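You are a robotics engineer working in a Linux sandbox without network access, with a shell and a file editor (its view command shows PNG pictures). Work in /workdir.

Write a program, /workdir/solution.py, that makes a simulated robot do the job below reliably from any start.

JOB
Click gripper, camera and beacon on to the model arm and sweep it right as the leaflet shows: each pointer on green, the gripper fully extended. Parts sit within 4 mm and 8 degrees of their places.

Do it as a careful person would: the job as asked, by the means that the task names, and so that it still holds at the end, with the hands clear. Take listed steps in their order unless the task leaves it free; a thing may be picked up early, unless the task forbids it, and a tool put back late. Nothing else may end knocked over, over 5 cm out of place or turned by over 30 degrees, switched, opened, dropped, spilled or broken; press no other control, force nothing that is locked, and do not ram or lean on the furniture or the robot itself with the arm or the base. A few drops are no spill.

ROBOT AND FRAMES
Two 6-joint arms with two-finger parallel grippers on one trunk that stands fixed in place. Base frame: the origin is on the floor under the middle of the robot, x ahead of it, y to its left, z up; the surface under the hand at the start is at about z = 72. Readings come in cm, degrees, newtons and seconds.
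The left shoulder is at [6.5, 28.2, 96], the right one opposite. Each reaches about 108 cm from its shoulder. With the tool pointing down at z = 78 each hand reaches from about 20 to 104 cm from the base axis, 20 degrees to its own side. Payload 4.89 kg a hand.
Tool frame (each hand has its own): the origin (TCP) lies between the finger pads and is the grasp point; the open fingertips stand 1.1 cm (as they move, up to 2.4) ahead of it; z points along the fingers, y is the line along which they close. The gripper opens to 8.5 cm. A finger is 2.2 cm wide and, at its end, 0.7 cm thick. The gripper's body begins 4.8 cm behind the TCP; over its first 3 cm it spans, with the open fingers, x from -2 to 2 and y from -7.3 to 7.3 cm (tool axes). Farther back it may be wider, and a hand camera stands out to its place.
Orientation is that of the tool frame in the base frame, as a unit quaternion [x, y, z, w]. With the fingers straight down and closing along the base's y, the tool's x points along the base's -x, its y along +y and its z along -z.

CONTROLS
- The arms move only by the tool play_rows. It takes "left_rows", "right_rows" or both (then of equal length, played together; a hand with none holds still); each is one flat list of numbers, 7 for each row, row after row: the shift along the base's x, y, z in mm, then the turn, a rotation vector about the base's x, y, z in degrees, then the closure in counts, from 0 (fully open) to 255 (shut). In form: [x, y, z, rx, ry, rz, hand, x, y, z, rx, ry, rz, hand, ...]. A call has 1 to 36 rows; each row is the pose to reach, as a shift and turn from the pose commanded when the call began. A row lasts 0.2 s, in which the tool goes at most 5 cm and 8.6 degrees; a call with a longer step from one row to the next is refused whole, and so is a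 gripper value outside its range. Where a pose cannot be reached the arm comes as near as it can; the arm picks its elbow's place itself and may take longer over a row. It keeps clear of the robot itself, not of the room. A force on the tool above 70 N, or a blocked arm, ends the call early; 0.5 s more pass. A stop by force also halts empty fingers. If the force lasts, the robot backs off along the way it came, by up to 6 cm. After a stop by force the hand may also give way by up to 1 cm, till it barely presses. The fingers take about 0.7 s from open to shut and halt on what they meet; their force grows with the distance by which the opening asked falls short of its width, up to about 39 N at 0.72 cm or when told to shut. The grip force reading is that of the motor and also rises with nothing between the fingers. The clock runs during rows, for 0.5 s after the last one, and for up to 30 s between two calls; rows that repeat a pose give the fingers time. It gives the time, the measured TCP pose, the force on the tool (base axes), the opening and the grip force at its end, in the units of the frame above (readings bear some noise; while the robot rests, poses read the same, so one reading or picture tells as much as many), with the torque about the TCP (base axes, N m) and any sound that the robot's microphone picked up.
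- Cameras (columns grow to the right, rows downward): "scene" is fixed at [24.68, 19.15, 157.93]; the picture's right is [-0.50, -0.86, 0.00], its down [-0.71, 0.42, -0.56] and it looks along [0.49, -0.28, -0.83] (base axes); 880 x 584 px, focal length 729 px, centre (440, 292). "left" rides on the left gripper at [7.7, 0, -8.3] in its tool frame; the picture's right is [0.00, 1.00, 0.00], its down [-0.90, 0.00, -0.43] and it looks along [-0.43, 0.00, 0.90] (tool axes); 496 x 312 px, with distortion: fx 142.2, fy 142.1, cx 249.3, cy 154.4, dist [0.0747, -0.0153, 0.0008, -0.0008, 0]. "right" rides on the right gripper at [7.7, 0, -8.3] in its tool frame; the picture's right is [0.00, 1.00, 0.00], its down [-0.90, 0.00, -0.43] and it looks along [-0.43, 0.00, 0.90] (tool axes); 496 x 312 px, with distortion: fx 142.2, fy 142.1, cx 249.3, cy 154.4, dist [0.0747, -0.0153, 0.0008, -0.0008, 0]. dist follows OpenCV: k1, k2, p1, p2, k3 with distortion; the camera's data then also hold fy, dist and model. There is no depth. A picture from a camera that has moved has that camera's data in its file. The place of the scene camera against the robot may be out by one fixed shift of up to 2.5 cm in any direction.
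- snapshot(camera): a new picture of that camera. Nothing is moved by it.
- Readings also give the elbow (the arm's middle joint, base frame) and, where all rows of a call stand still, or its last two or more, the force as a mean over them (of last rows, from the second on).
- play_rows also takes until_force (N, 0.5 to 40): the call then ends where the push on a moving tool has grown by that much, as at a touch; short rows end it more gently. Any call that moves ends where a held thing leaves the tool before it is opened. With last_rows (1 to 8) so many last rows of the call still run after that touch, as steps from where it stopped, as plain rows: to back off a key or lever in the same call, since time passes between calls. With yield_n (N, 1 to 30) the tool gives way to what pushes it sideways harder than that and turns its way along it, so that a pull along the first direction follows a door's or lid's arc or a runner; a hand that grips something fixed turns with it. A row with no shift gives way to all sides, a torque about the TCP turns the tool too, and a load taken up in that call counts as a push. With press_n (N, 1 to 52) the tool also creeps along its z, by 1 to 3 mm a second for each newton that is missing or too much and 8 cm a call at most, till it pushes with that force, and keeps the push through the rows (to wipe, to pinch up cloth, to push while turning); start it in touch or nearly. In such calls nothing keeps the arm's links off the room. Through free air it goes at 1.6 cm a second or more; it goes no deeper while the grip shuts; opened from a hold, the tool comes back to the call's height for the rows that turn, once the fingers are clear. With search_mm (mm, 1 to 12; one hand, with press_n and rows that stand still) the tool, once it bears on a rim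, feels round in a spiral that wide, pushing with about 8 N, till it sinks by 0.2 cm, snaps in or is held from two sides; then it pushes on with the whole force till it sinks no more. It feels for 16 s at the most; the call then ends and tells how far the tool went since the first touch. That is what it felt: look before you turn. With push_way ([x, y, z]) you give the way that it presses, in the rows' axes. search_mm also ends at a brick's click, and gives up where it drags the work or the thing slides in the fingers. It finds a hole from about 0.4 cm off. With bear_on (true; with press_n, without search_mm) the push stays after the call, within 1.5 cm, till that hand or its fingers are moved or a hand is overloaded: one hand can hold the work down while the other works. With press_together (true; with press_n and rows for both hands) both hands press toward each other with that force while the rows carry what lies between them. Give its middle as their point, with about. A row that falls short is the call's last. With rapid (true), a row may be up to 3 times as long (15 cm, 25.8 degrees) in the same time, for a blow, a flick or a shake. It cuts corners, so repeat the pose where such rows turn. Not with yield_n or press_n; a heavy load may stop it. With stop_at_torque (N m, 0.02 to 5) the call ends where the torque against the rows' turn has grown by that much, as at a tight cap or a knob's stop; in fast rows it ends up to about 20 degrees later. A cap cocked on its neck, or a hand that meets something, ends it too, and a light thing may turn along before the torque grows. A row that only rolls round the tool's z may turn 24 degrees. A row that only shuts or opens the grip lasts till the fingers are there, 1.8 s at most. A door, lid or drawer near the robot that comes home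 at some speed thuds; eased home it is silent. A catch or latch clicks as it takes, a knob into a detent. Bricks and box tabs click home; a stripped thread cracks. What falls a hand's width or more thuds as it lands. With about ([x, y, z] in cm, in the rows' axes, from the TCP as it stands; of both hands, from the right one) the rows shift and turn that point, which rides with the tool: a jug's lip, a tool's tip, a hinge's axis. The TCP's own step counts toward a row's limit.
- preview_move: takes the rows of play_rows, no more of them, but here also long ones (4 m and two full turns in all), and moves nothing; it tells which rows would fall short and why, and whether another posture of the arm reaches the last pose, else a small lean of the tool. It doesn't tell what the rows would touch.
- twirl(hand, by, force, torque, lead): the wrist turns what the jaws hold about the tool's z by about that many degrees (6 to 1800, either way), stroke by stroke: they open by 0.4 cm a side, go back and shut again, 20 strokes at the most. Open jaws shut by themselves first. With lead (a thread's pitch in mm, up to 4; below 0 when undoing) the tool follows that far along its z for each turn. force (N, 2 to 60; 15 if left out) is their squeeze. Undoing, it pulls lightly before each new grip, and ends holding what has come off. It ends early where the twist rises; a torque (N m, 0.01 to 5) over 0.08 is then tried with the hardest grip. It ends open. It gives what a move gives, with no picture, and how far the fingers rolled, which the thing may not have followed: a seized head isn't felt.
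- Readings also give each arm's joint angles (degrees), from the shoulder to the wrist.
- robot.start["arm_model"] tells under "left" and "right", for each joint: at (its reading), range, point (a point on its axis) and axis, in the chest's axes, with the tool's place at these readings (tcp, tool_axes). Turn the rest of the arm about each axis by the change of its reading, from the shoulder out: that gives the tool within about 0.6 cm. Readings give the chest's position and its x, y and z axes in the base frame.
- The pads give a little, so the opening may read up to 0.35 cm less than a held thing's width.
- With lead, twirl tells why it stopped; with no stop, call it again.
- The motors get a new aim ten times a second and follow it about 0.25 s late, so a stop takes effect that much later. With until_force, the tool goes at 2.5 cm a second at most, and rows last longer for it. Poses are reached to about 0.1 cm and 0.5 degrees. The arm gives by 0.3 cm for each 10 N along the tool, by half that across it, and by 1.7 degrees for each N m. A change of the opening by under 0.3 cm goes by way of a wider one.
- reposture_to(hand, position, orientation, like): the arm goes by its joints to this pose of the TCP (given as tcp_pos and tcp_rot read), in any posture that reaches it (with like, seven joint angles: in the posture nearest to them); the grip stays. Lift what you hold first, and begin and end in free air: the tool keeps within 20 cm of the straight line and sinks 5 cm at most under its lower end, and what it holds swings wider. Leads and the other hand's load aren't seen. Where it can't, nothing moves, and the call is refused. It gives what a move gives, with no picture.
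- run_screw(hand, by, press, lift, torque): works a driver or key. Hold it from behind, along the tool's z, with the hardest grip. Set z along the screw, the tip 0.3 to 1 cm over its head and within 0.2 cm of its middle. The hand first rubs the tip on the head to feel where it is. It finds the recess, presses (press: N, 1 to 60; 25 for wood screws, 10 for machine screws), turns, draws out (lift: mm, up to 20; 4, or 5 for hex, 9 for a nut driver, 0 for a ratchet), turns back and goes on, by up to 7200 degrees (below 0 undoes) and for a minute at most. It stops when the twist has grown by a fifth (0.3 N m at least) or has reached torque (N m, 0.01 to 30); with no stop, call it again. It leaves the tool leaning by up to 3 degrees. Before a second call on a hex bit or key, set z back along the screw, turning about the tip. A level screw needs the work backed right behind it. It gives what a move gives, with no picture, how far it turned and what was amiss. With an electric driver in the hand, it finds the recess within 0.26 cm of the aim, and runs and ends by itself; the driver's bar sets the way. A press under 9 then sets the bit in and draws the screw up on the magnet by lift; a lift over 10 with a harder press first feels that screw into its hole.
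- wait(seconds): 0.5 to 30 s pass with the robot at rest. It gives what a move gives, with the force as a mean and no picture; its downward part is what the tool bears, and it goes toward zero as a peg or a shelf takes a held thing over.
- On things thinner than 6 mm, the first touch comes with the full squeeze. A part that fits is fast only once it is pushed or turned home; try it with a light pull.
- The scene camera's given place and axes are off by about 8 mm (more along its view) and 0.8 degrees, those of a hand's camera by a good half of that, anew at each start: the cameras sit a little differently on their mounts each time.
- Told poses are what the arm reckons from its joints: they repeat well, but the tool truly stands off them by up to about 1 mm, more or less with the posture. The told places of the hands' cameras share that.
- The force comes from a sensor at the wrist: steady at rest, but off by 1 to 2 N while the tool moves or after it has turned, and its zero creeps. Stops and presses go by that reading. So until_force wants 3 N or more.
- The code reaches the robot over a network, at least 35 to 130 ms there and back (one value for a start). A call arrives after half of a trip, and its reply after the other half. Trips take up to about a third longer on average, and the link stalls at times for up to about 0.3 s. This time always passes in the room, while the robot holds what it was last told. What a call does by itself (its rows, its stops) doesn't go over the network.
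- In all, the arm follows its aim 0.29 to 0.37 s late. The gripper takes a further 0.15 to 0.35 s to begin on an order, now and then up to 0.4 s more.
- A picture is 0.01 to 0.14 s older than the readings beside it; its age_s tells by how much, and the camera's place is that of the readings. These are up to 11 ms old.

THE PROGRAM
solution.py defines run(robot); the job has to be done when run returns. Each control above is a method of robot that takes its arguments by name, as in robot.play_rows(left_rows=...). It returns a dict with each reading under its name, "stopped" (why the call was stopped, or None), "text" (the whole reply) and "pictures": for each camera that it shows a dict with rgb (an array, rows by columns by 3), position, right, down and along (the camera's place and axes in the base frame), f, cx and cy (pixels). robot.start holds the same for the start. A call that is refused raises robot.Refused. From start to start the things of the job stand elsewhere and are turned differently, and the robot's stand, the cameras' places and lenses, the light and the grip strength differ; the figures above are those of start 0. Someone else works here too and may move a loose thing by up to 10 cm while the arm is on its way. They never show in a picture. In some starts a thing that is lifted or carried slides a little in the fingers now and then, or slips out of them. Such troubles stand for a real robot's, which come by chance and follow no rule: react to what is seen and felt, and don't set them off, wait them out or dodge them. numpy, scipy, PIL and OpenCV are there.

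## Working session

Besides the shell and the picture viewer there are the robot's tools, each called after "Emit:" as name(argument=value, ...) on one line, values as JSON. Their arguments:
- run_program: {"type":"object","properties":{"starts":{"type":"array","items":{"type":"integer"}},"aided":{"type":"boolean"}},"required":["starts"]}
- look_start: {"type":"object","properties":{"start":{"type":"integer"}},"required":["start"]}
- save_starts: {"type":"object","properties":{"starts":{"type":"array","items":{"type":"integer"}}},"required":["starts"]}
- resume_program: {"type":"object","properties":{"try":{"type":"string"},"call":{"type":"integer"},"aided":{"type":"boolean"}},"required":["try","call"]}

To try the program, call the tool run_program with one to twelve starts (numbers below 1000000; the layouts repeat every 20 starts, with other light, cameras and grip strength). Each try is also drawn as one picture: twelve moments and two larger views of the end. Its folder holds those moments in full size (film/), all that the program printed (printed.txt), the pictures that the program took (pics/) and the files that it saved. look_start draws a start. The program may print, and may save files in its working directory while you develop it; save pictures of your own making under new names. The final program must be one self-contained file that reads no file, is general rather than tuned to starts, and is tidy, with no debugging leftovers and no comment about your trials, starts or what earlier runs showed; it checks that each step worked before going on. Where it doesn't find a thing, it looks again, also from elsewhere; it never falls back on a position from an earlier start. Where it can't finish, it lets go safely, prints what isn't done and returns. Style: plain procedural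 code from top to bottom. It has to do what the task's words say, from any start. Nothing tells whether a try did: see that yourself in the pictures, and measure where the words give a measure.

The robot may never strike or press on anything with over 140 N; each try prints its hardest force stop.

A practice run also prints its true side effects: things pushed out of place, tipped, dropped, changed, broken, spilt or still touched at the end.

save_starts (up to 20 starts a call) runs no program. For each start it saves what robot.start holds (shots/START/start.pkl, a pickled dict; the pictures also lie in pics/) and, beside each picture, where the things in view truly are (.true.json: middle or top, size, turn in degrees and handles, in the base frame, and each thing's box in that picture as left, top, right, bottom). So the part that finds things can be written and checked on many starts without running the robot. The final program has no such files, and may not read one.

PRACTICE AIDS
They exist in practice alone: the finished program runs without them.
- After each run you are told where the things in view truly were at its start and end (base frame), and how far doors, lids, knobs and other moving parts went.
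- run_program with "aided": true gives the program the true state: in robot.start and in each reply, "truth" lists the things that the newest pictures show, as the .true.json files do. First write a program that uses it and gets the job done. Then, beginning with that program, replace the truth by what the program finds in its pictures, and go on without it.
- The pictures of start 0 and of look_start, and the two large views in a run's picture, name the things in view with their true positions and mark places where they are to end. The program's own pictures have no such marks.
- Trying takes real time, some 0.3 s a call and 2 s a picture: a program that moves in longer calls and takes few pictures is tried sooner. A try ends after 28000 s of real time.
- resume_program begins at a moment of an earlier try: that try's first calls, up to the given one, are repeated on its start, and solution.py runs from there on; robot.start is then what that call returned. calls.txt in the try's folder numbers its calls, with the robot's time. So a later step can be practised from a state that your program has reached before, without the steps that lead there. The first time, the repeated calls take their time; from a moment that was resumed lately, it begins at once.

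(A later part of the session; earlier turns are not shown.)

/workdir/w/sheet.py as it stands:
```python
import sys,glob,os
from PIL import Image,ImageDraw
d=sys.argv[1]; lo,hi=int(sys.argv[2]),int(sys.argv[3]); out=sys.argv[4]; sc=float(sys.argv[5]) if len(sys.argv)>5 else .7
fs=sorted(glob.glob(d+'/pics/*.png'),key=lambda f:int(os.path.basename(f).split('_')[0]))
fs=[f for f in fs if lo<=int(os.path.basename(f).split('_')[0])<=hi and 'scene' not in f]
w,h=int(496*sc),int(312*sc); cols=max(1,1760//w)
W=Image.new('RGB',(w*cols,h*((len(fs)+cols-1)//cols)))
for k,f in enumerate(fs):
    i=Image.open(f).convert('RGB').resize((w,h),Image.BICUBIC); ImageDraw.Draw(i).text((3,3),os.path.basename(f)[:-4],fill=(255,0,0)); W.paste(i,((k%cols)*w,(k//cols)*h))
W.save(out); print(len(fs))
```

View /workdir/w/a.png

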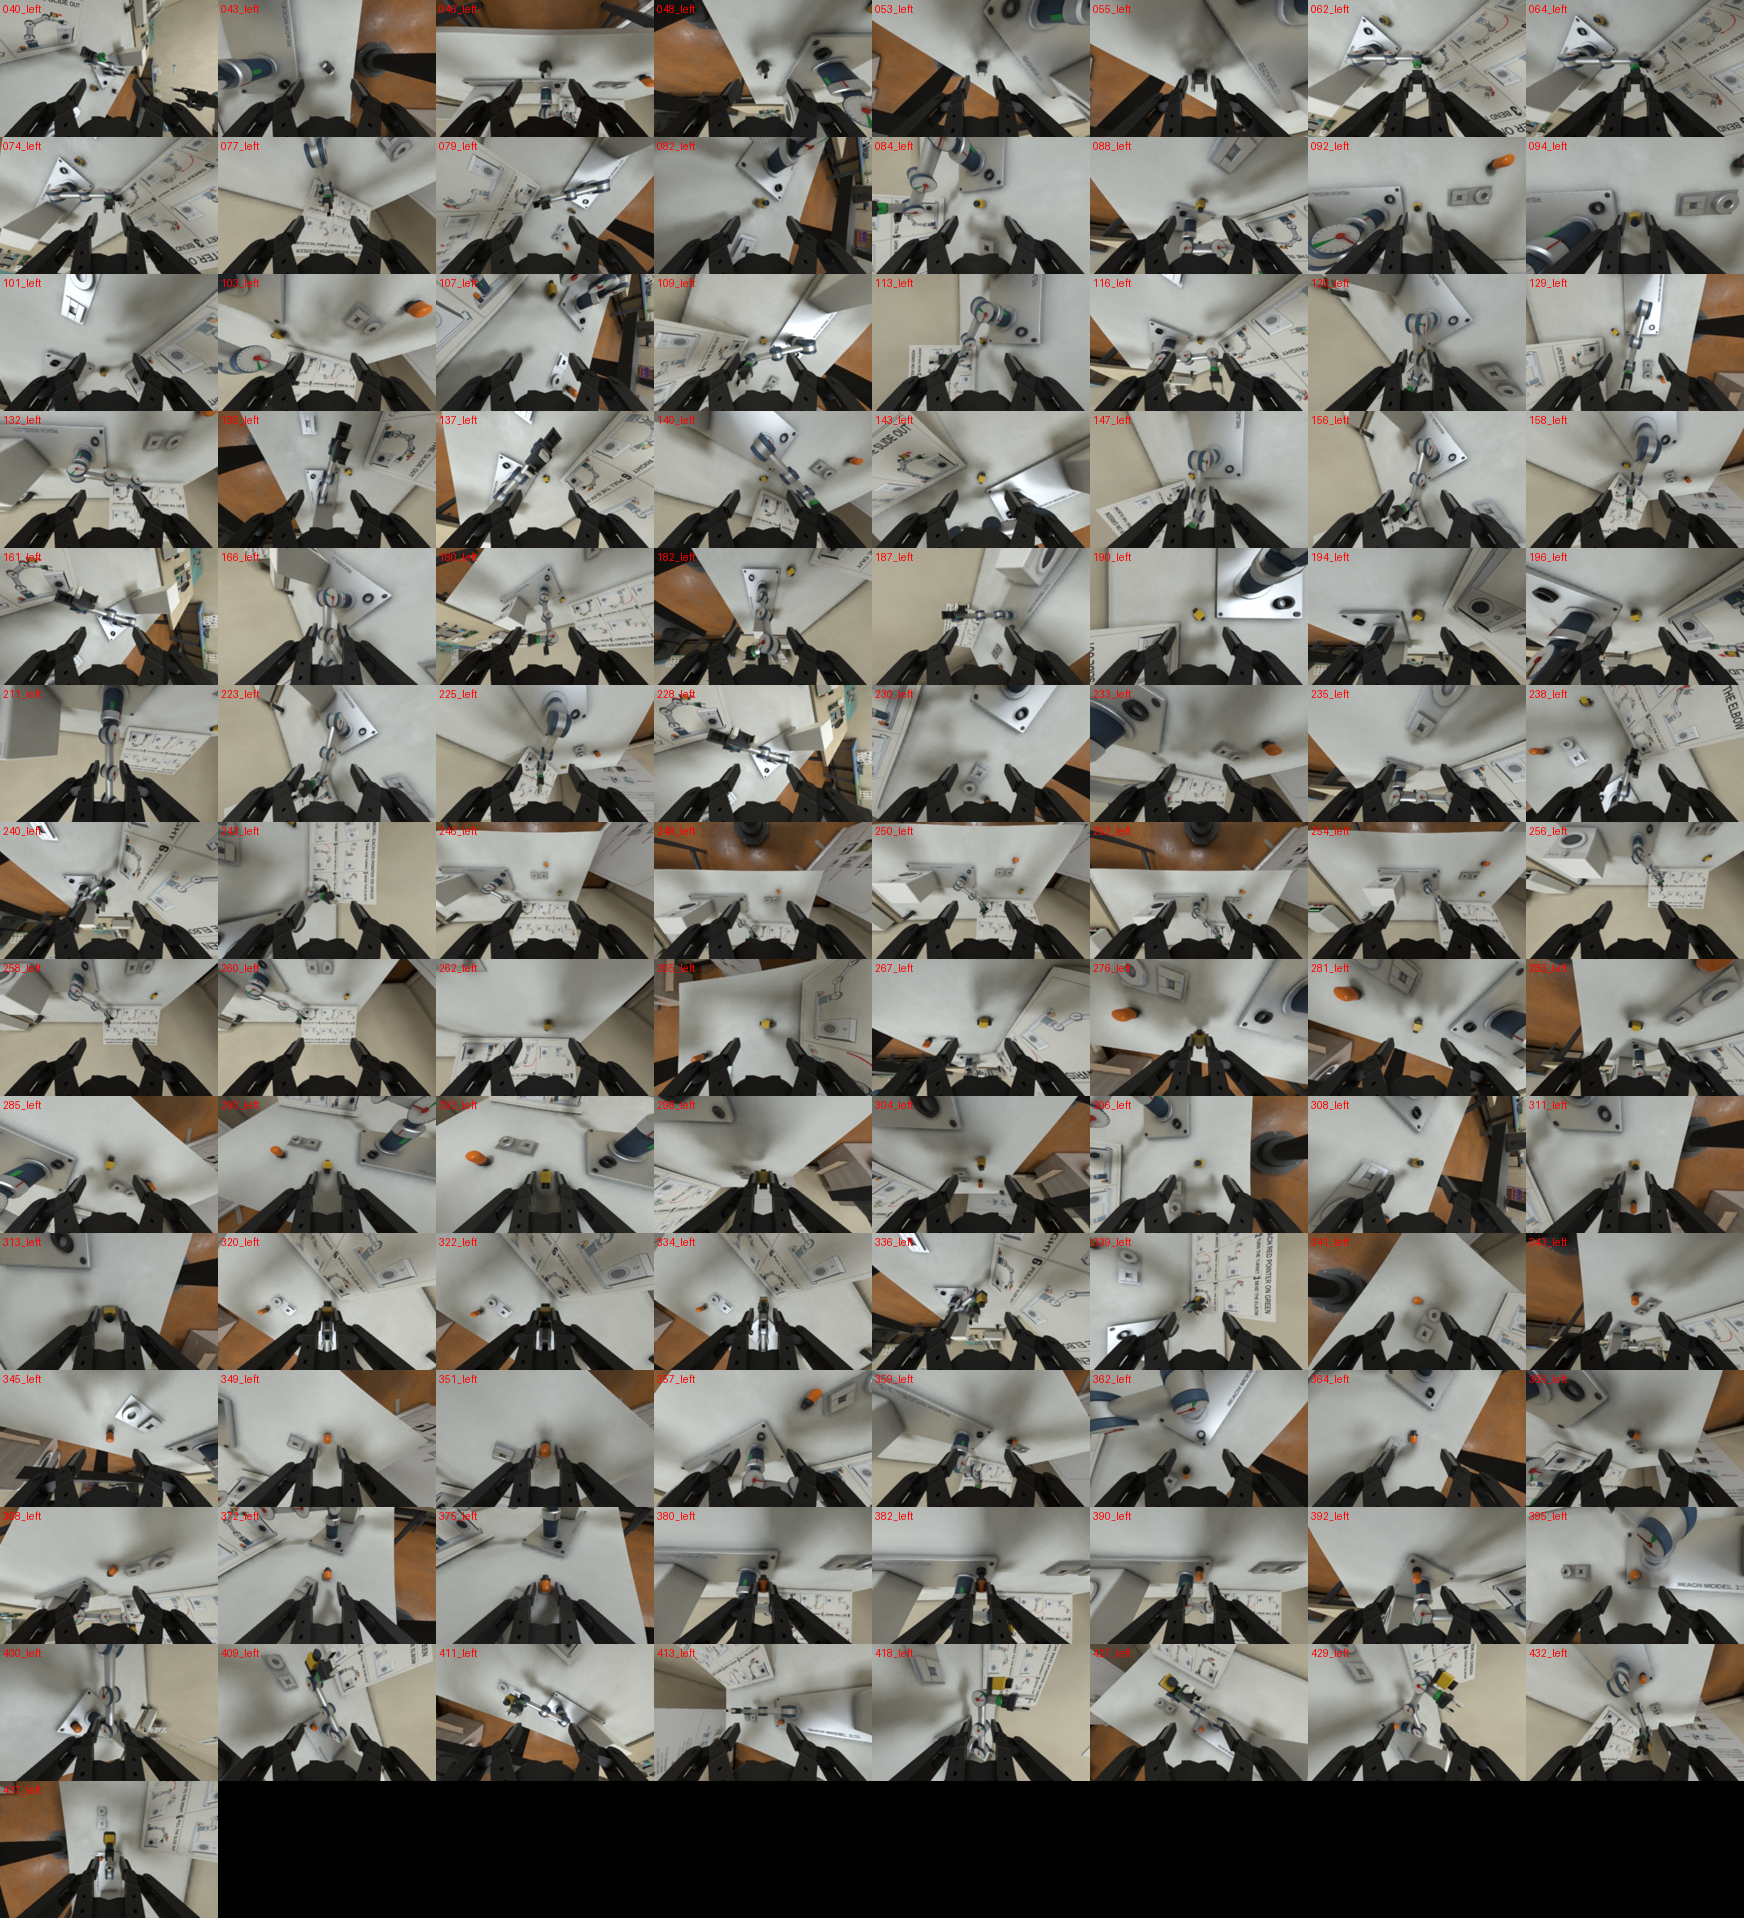

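View /workdir/w/b.png

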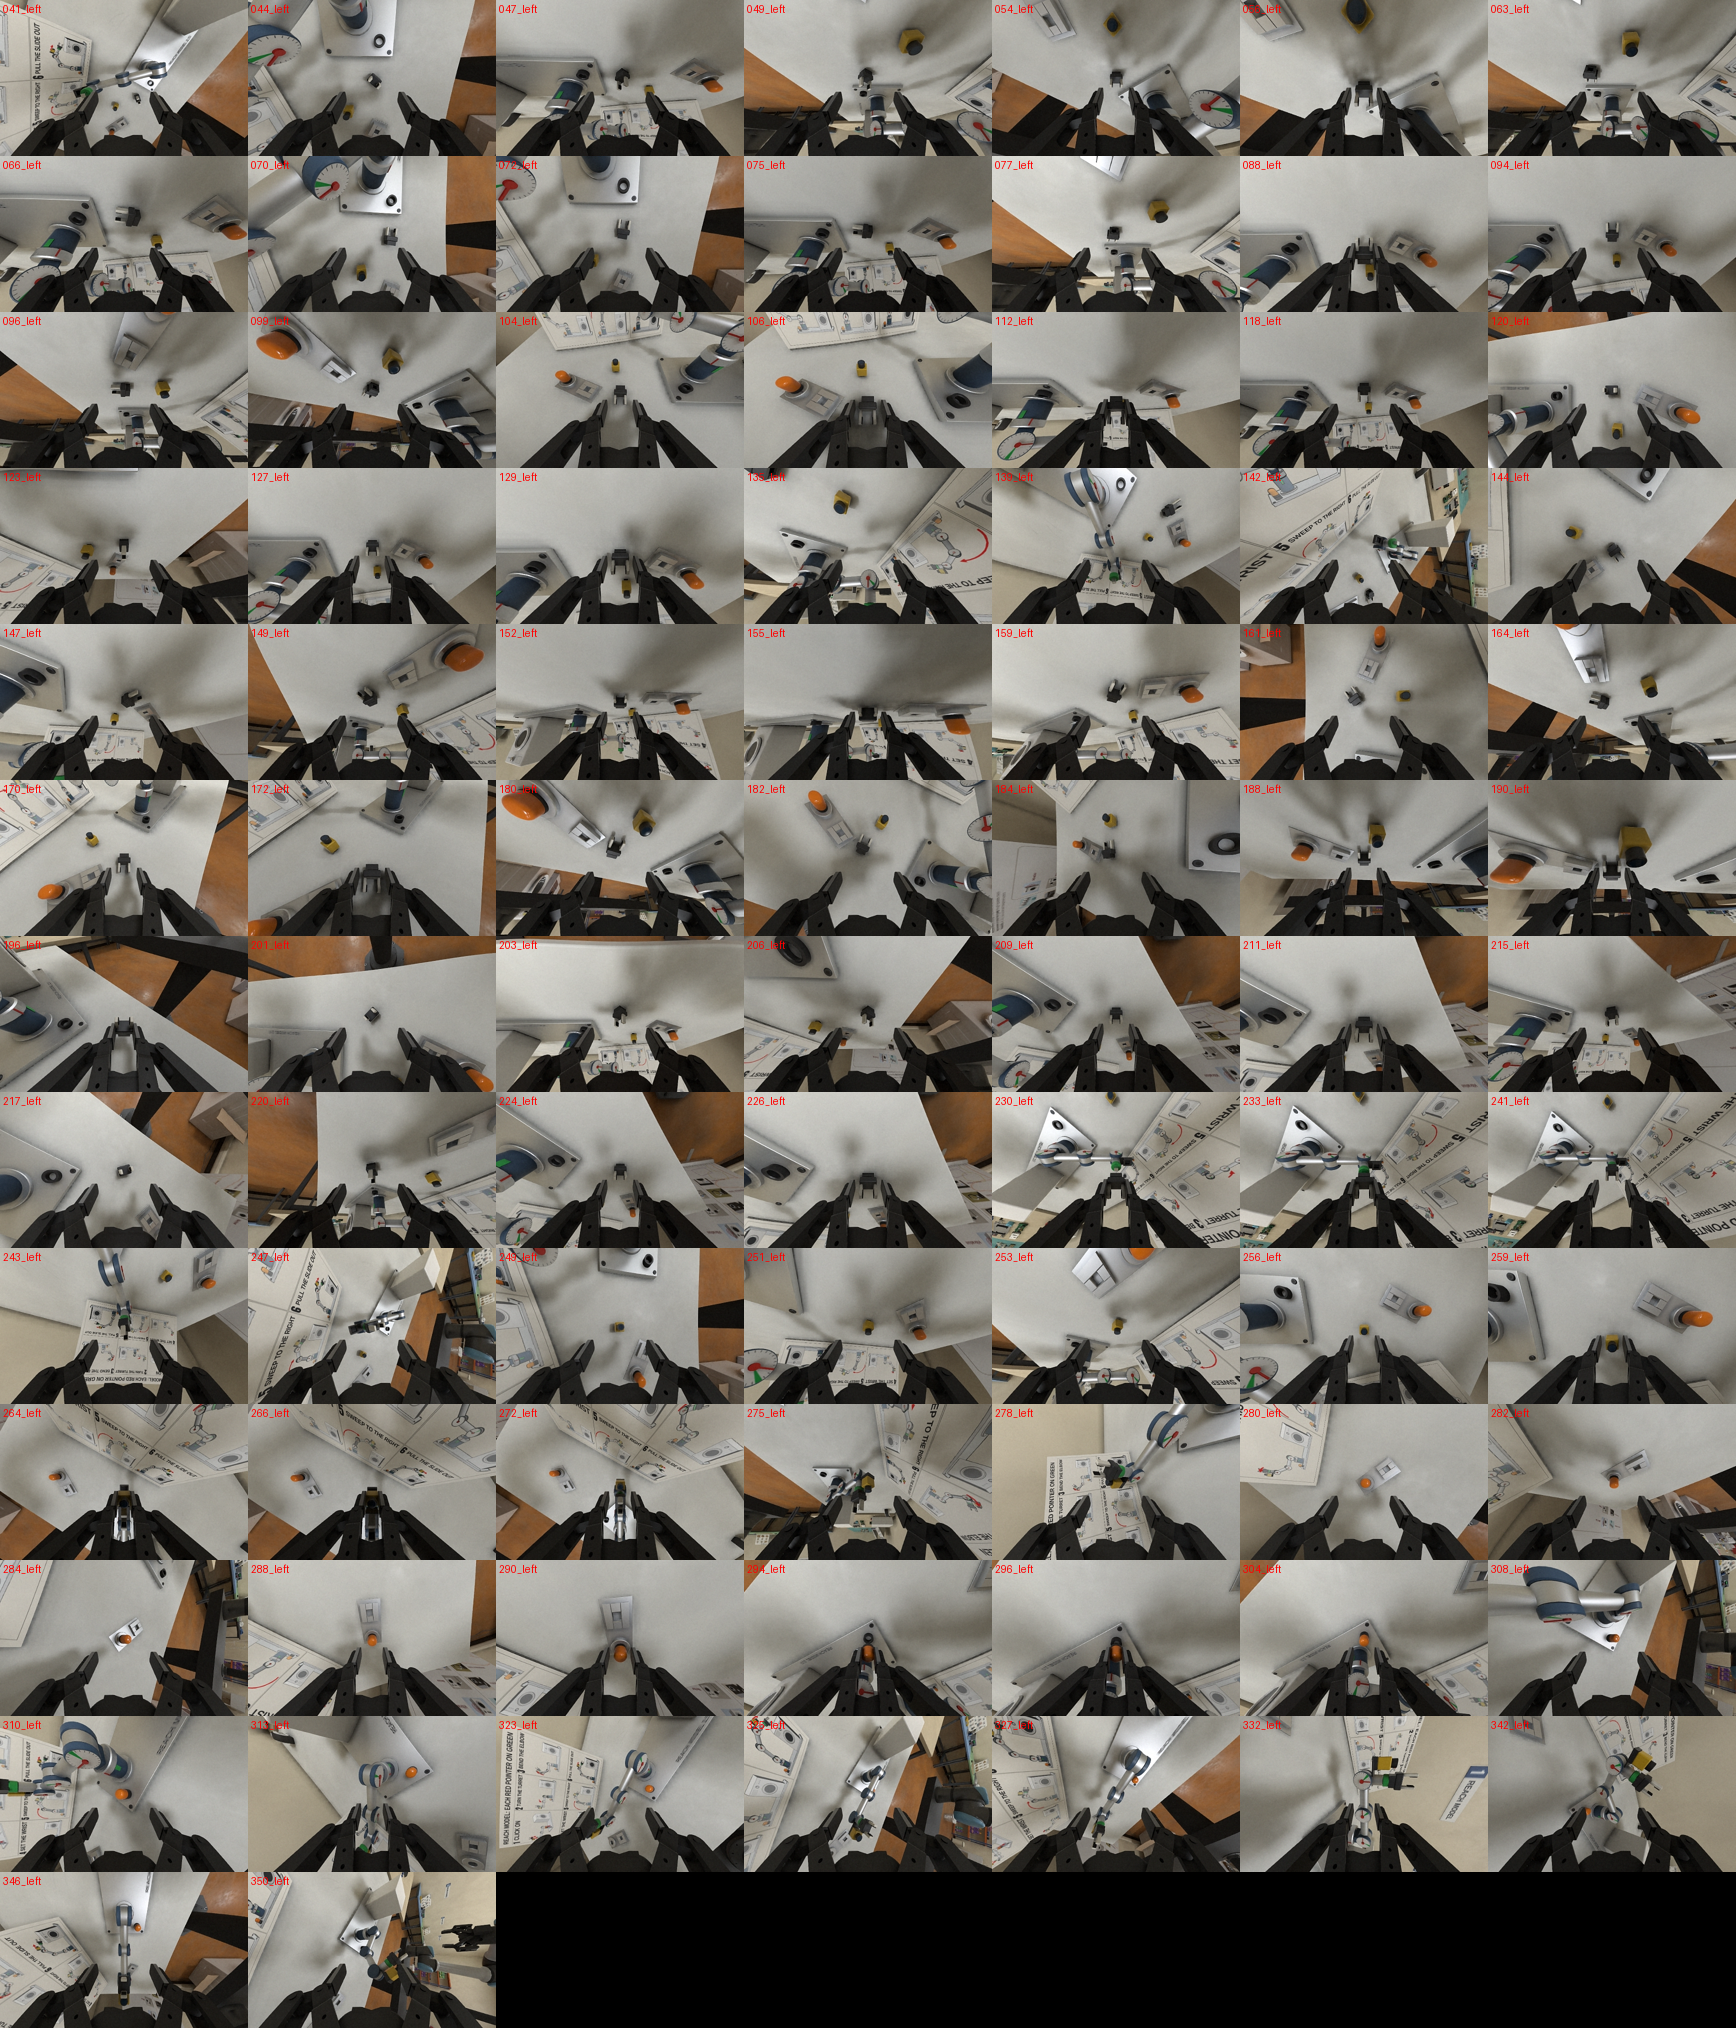

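```bash
cd /workdir/w; for s in 252 255 261 273; do python sheet.py ../runs/040_start$s 40 215 t$s.png 0.39; done; python - <<'E'
from PIL import Image,ImageDraw
for out,ss in (('a.png',(252,255)),('b.png',(261,273))):
    ims=[Image.open(f't{s}.png') for s in ss]
    W=Image.new('RGB',(ims[0].width,sum(i.height+22 for i in ims)),'white'); y=0
    for s,i in zip(ss,ims):
        ImageDraw.Draw(W).text((4,y+5),f'start {s}',fill=0); W.paste(i,(0,y+22)); y+=i.height+22
    W.save(out)
E
```

```text
46
47
41
44
```

View /workdir/w/a.png

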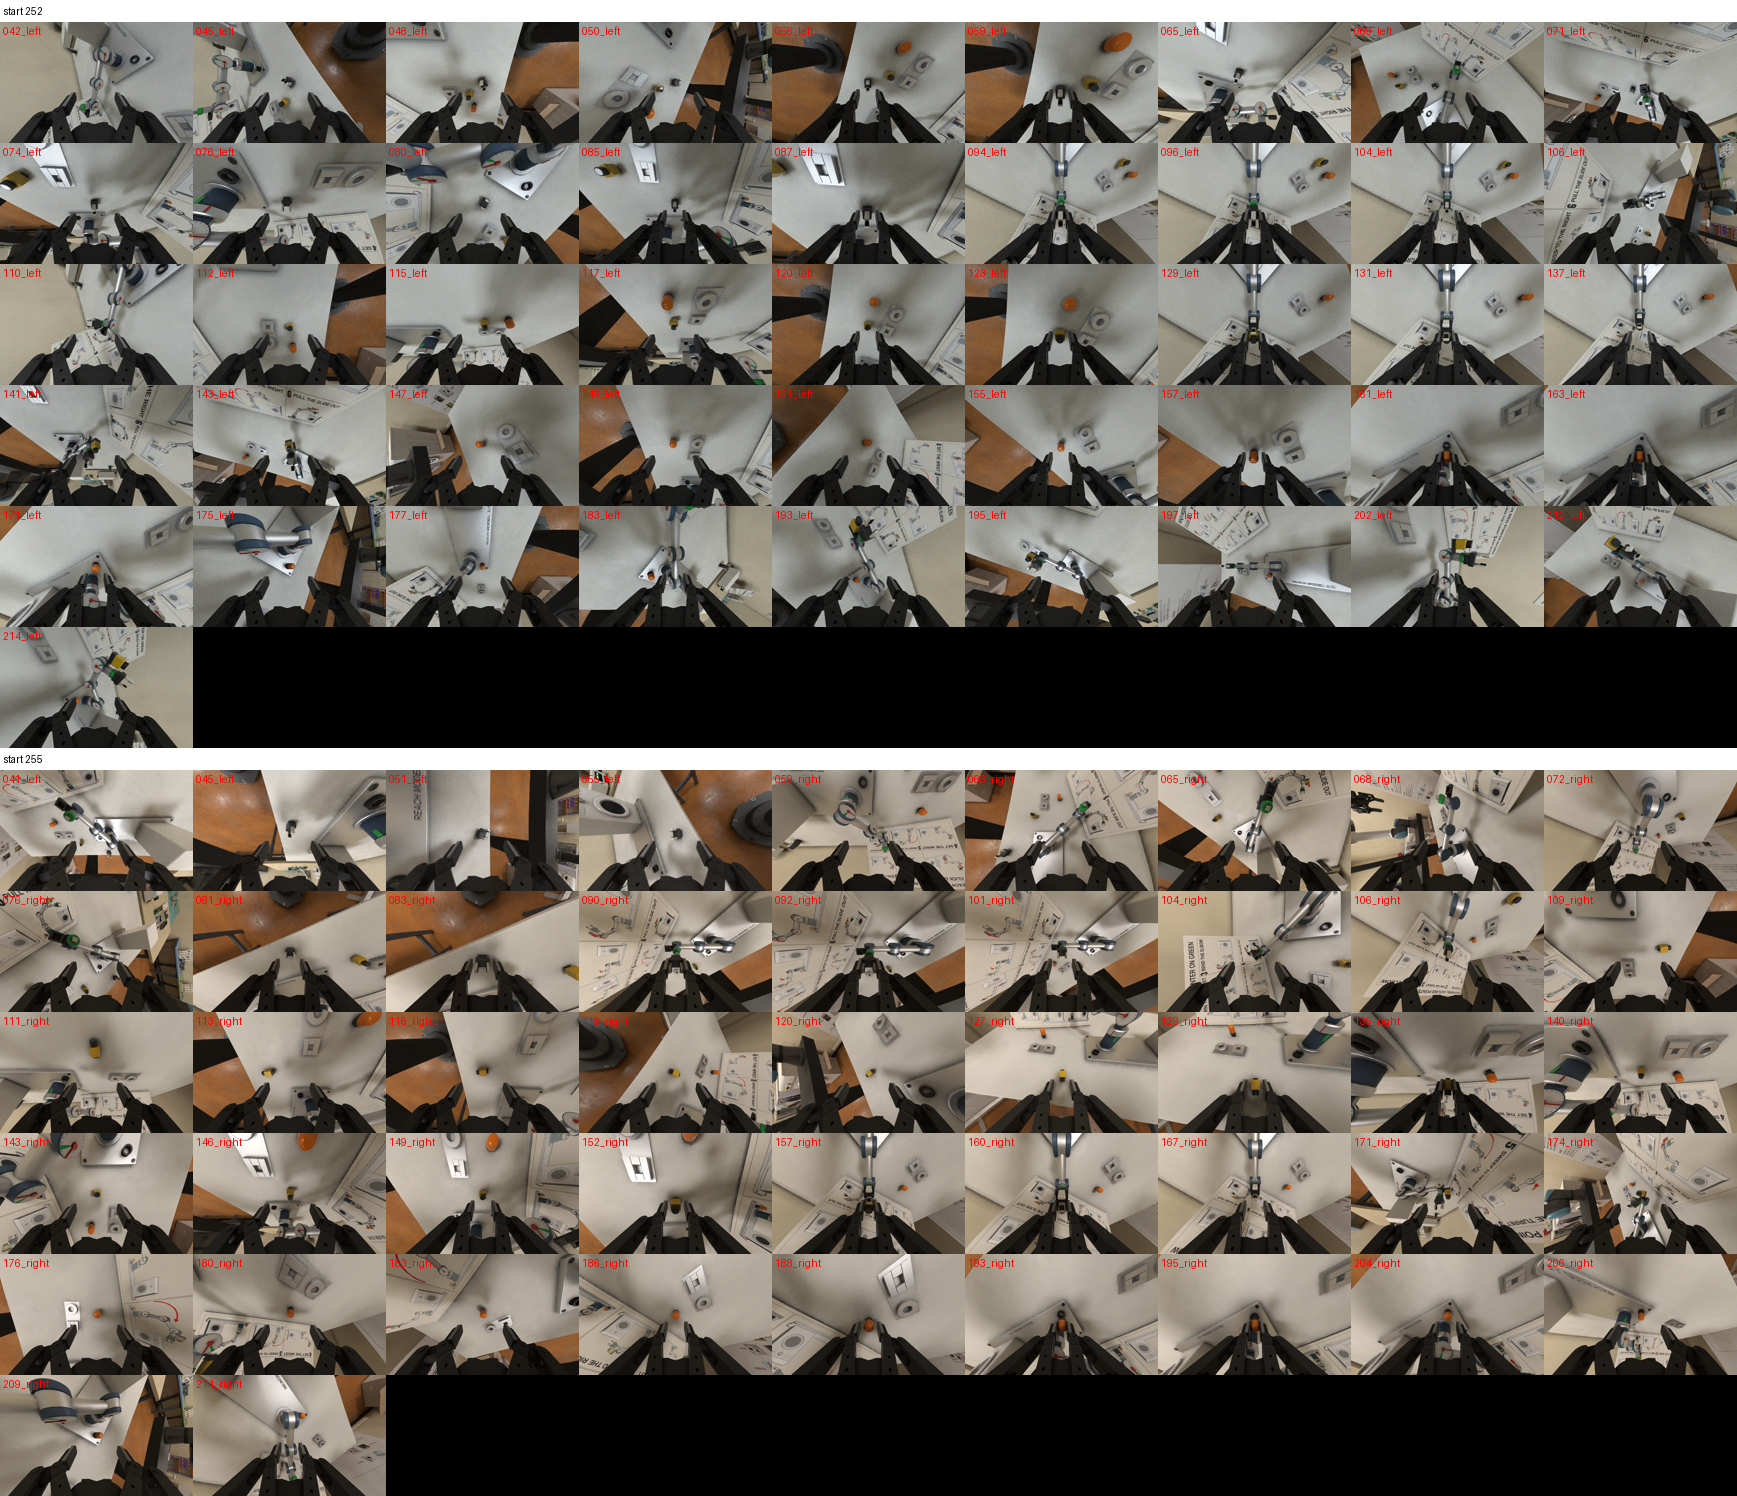

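View /workdir/w/b.png

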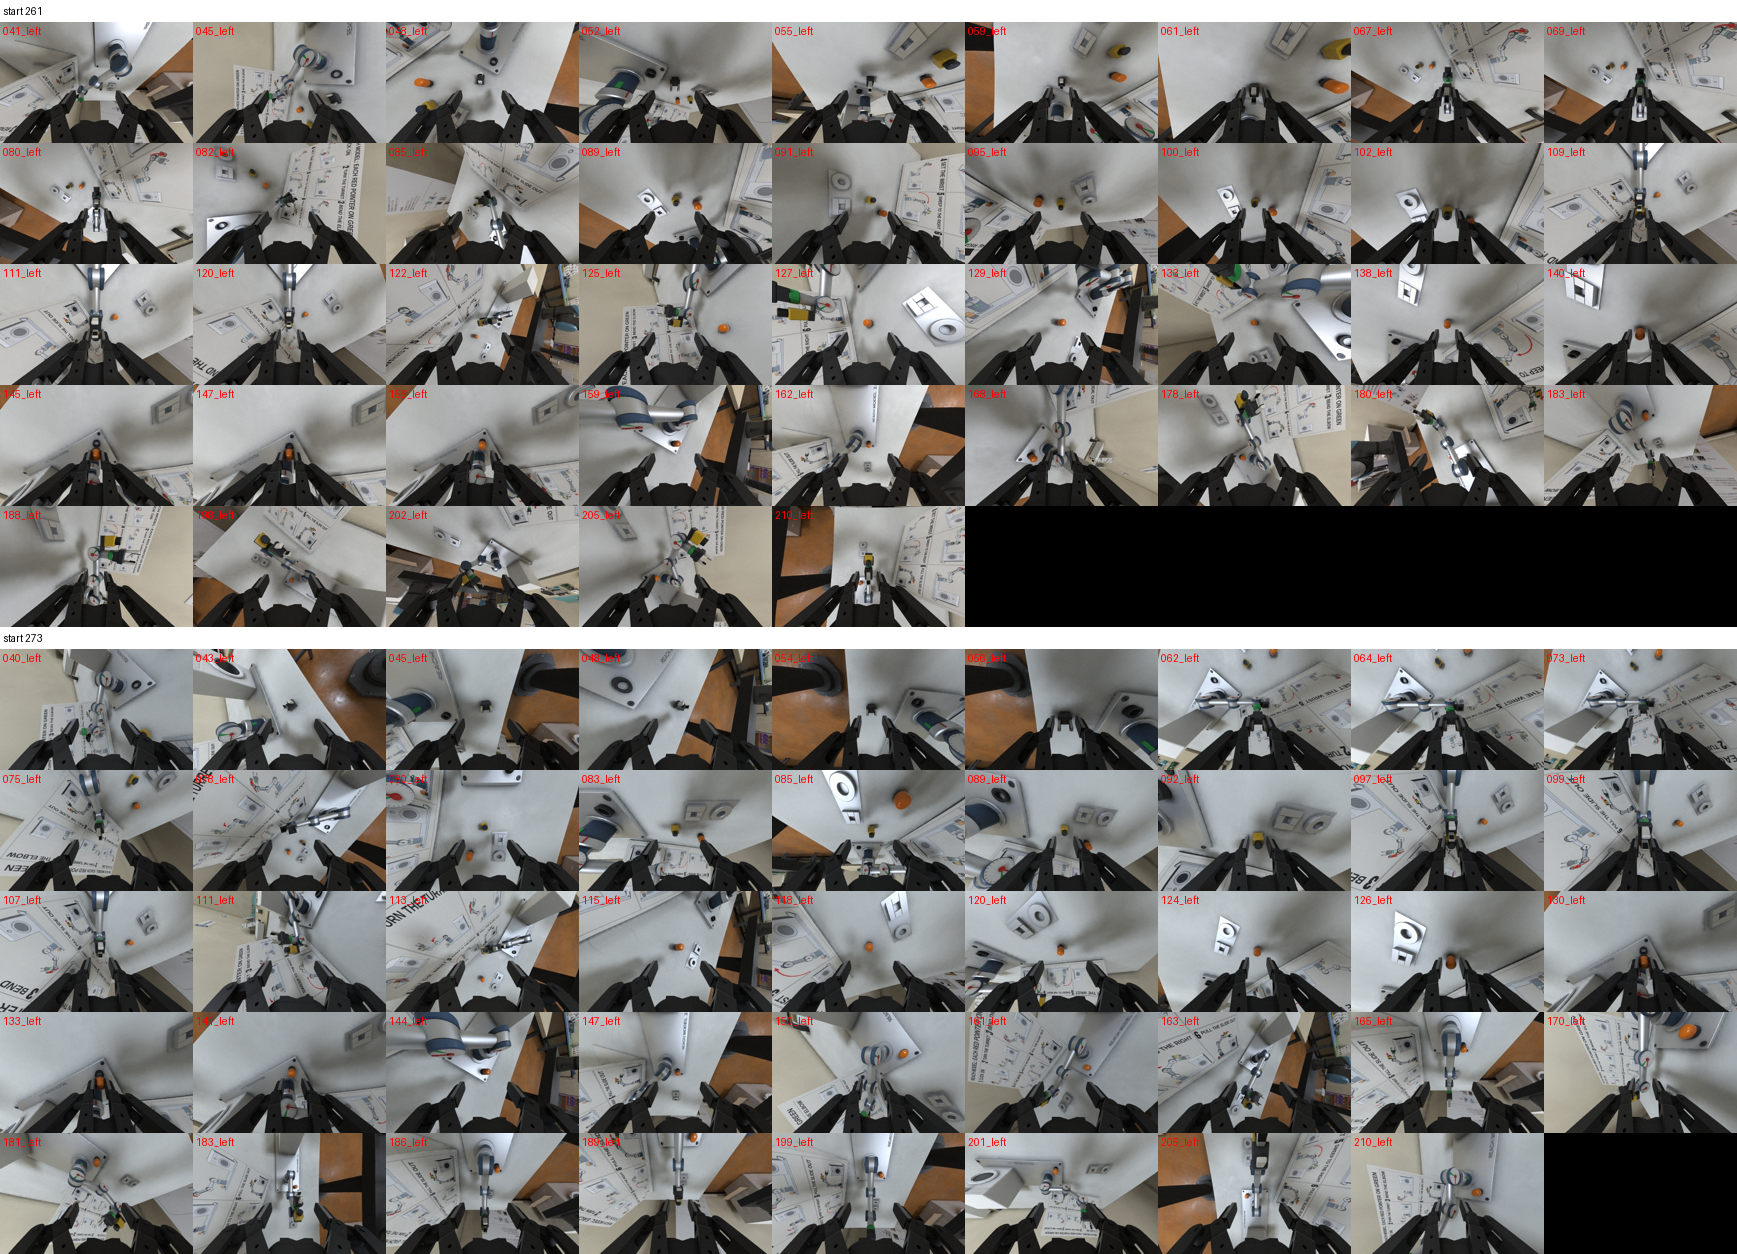

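```bash
cd /workdir && md5sum solution.py w/final_039.py && wc -l solution.py && python3 -m py_compile solution.py && echo compiled && grep -nE "open\(|pickle|np\.load|imread|imwrite|truth|\.save\(" solution.py | head
```

```text
a557511208da0ae800aabd8f173608fc  solution.py
a557511208da0ae800aabd8f173608fc  w/final_039.py
1669 solution.py
compiled
```

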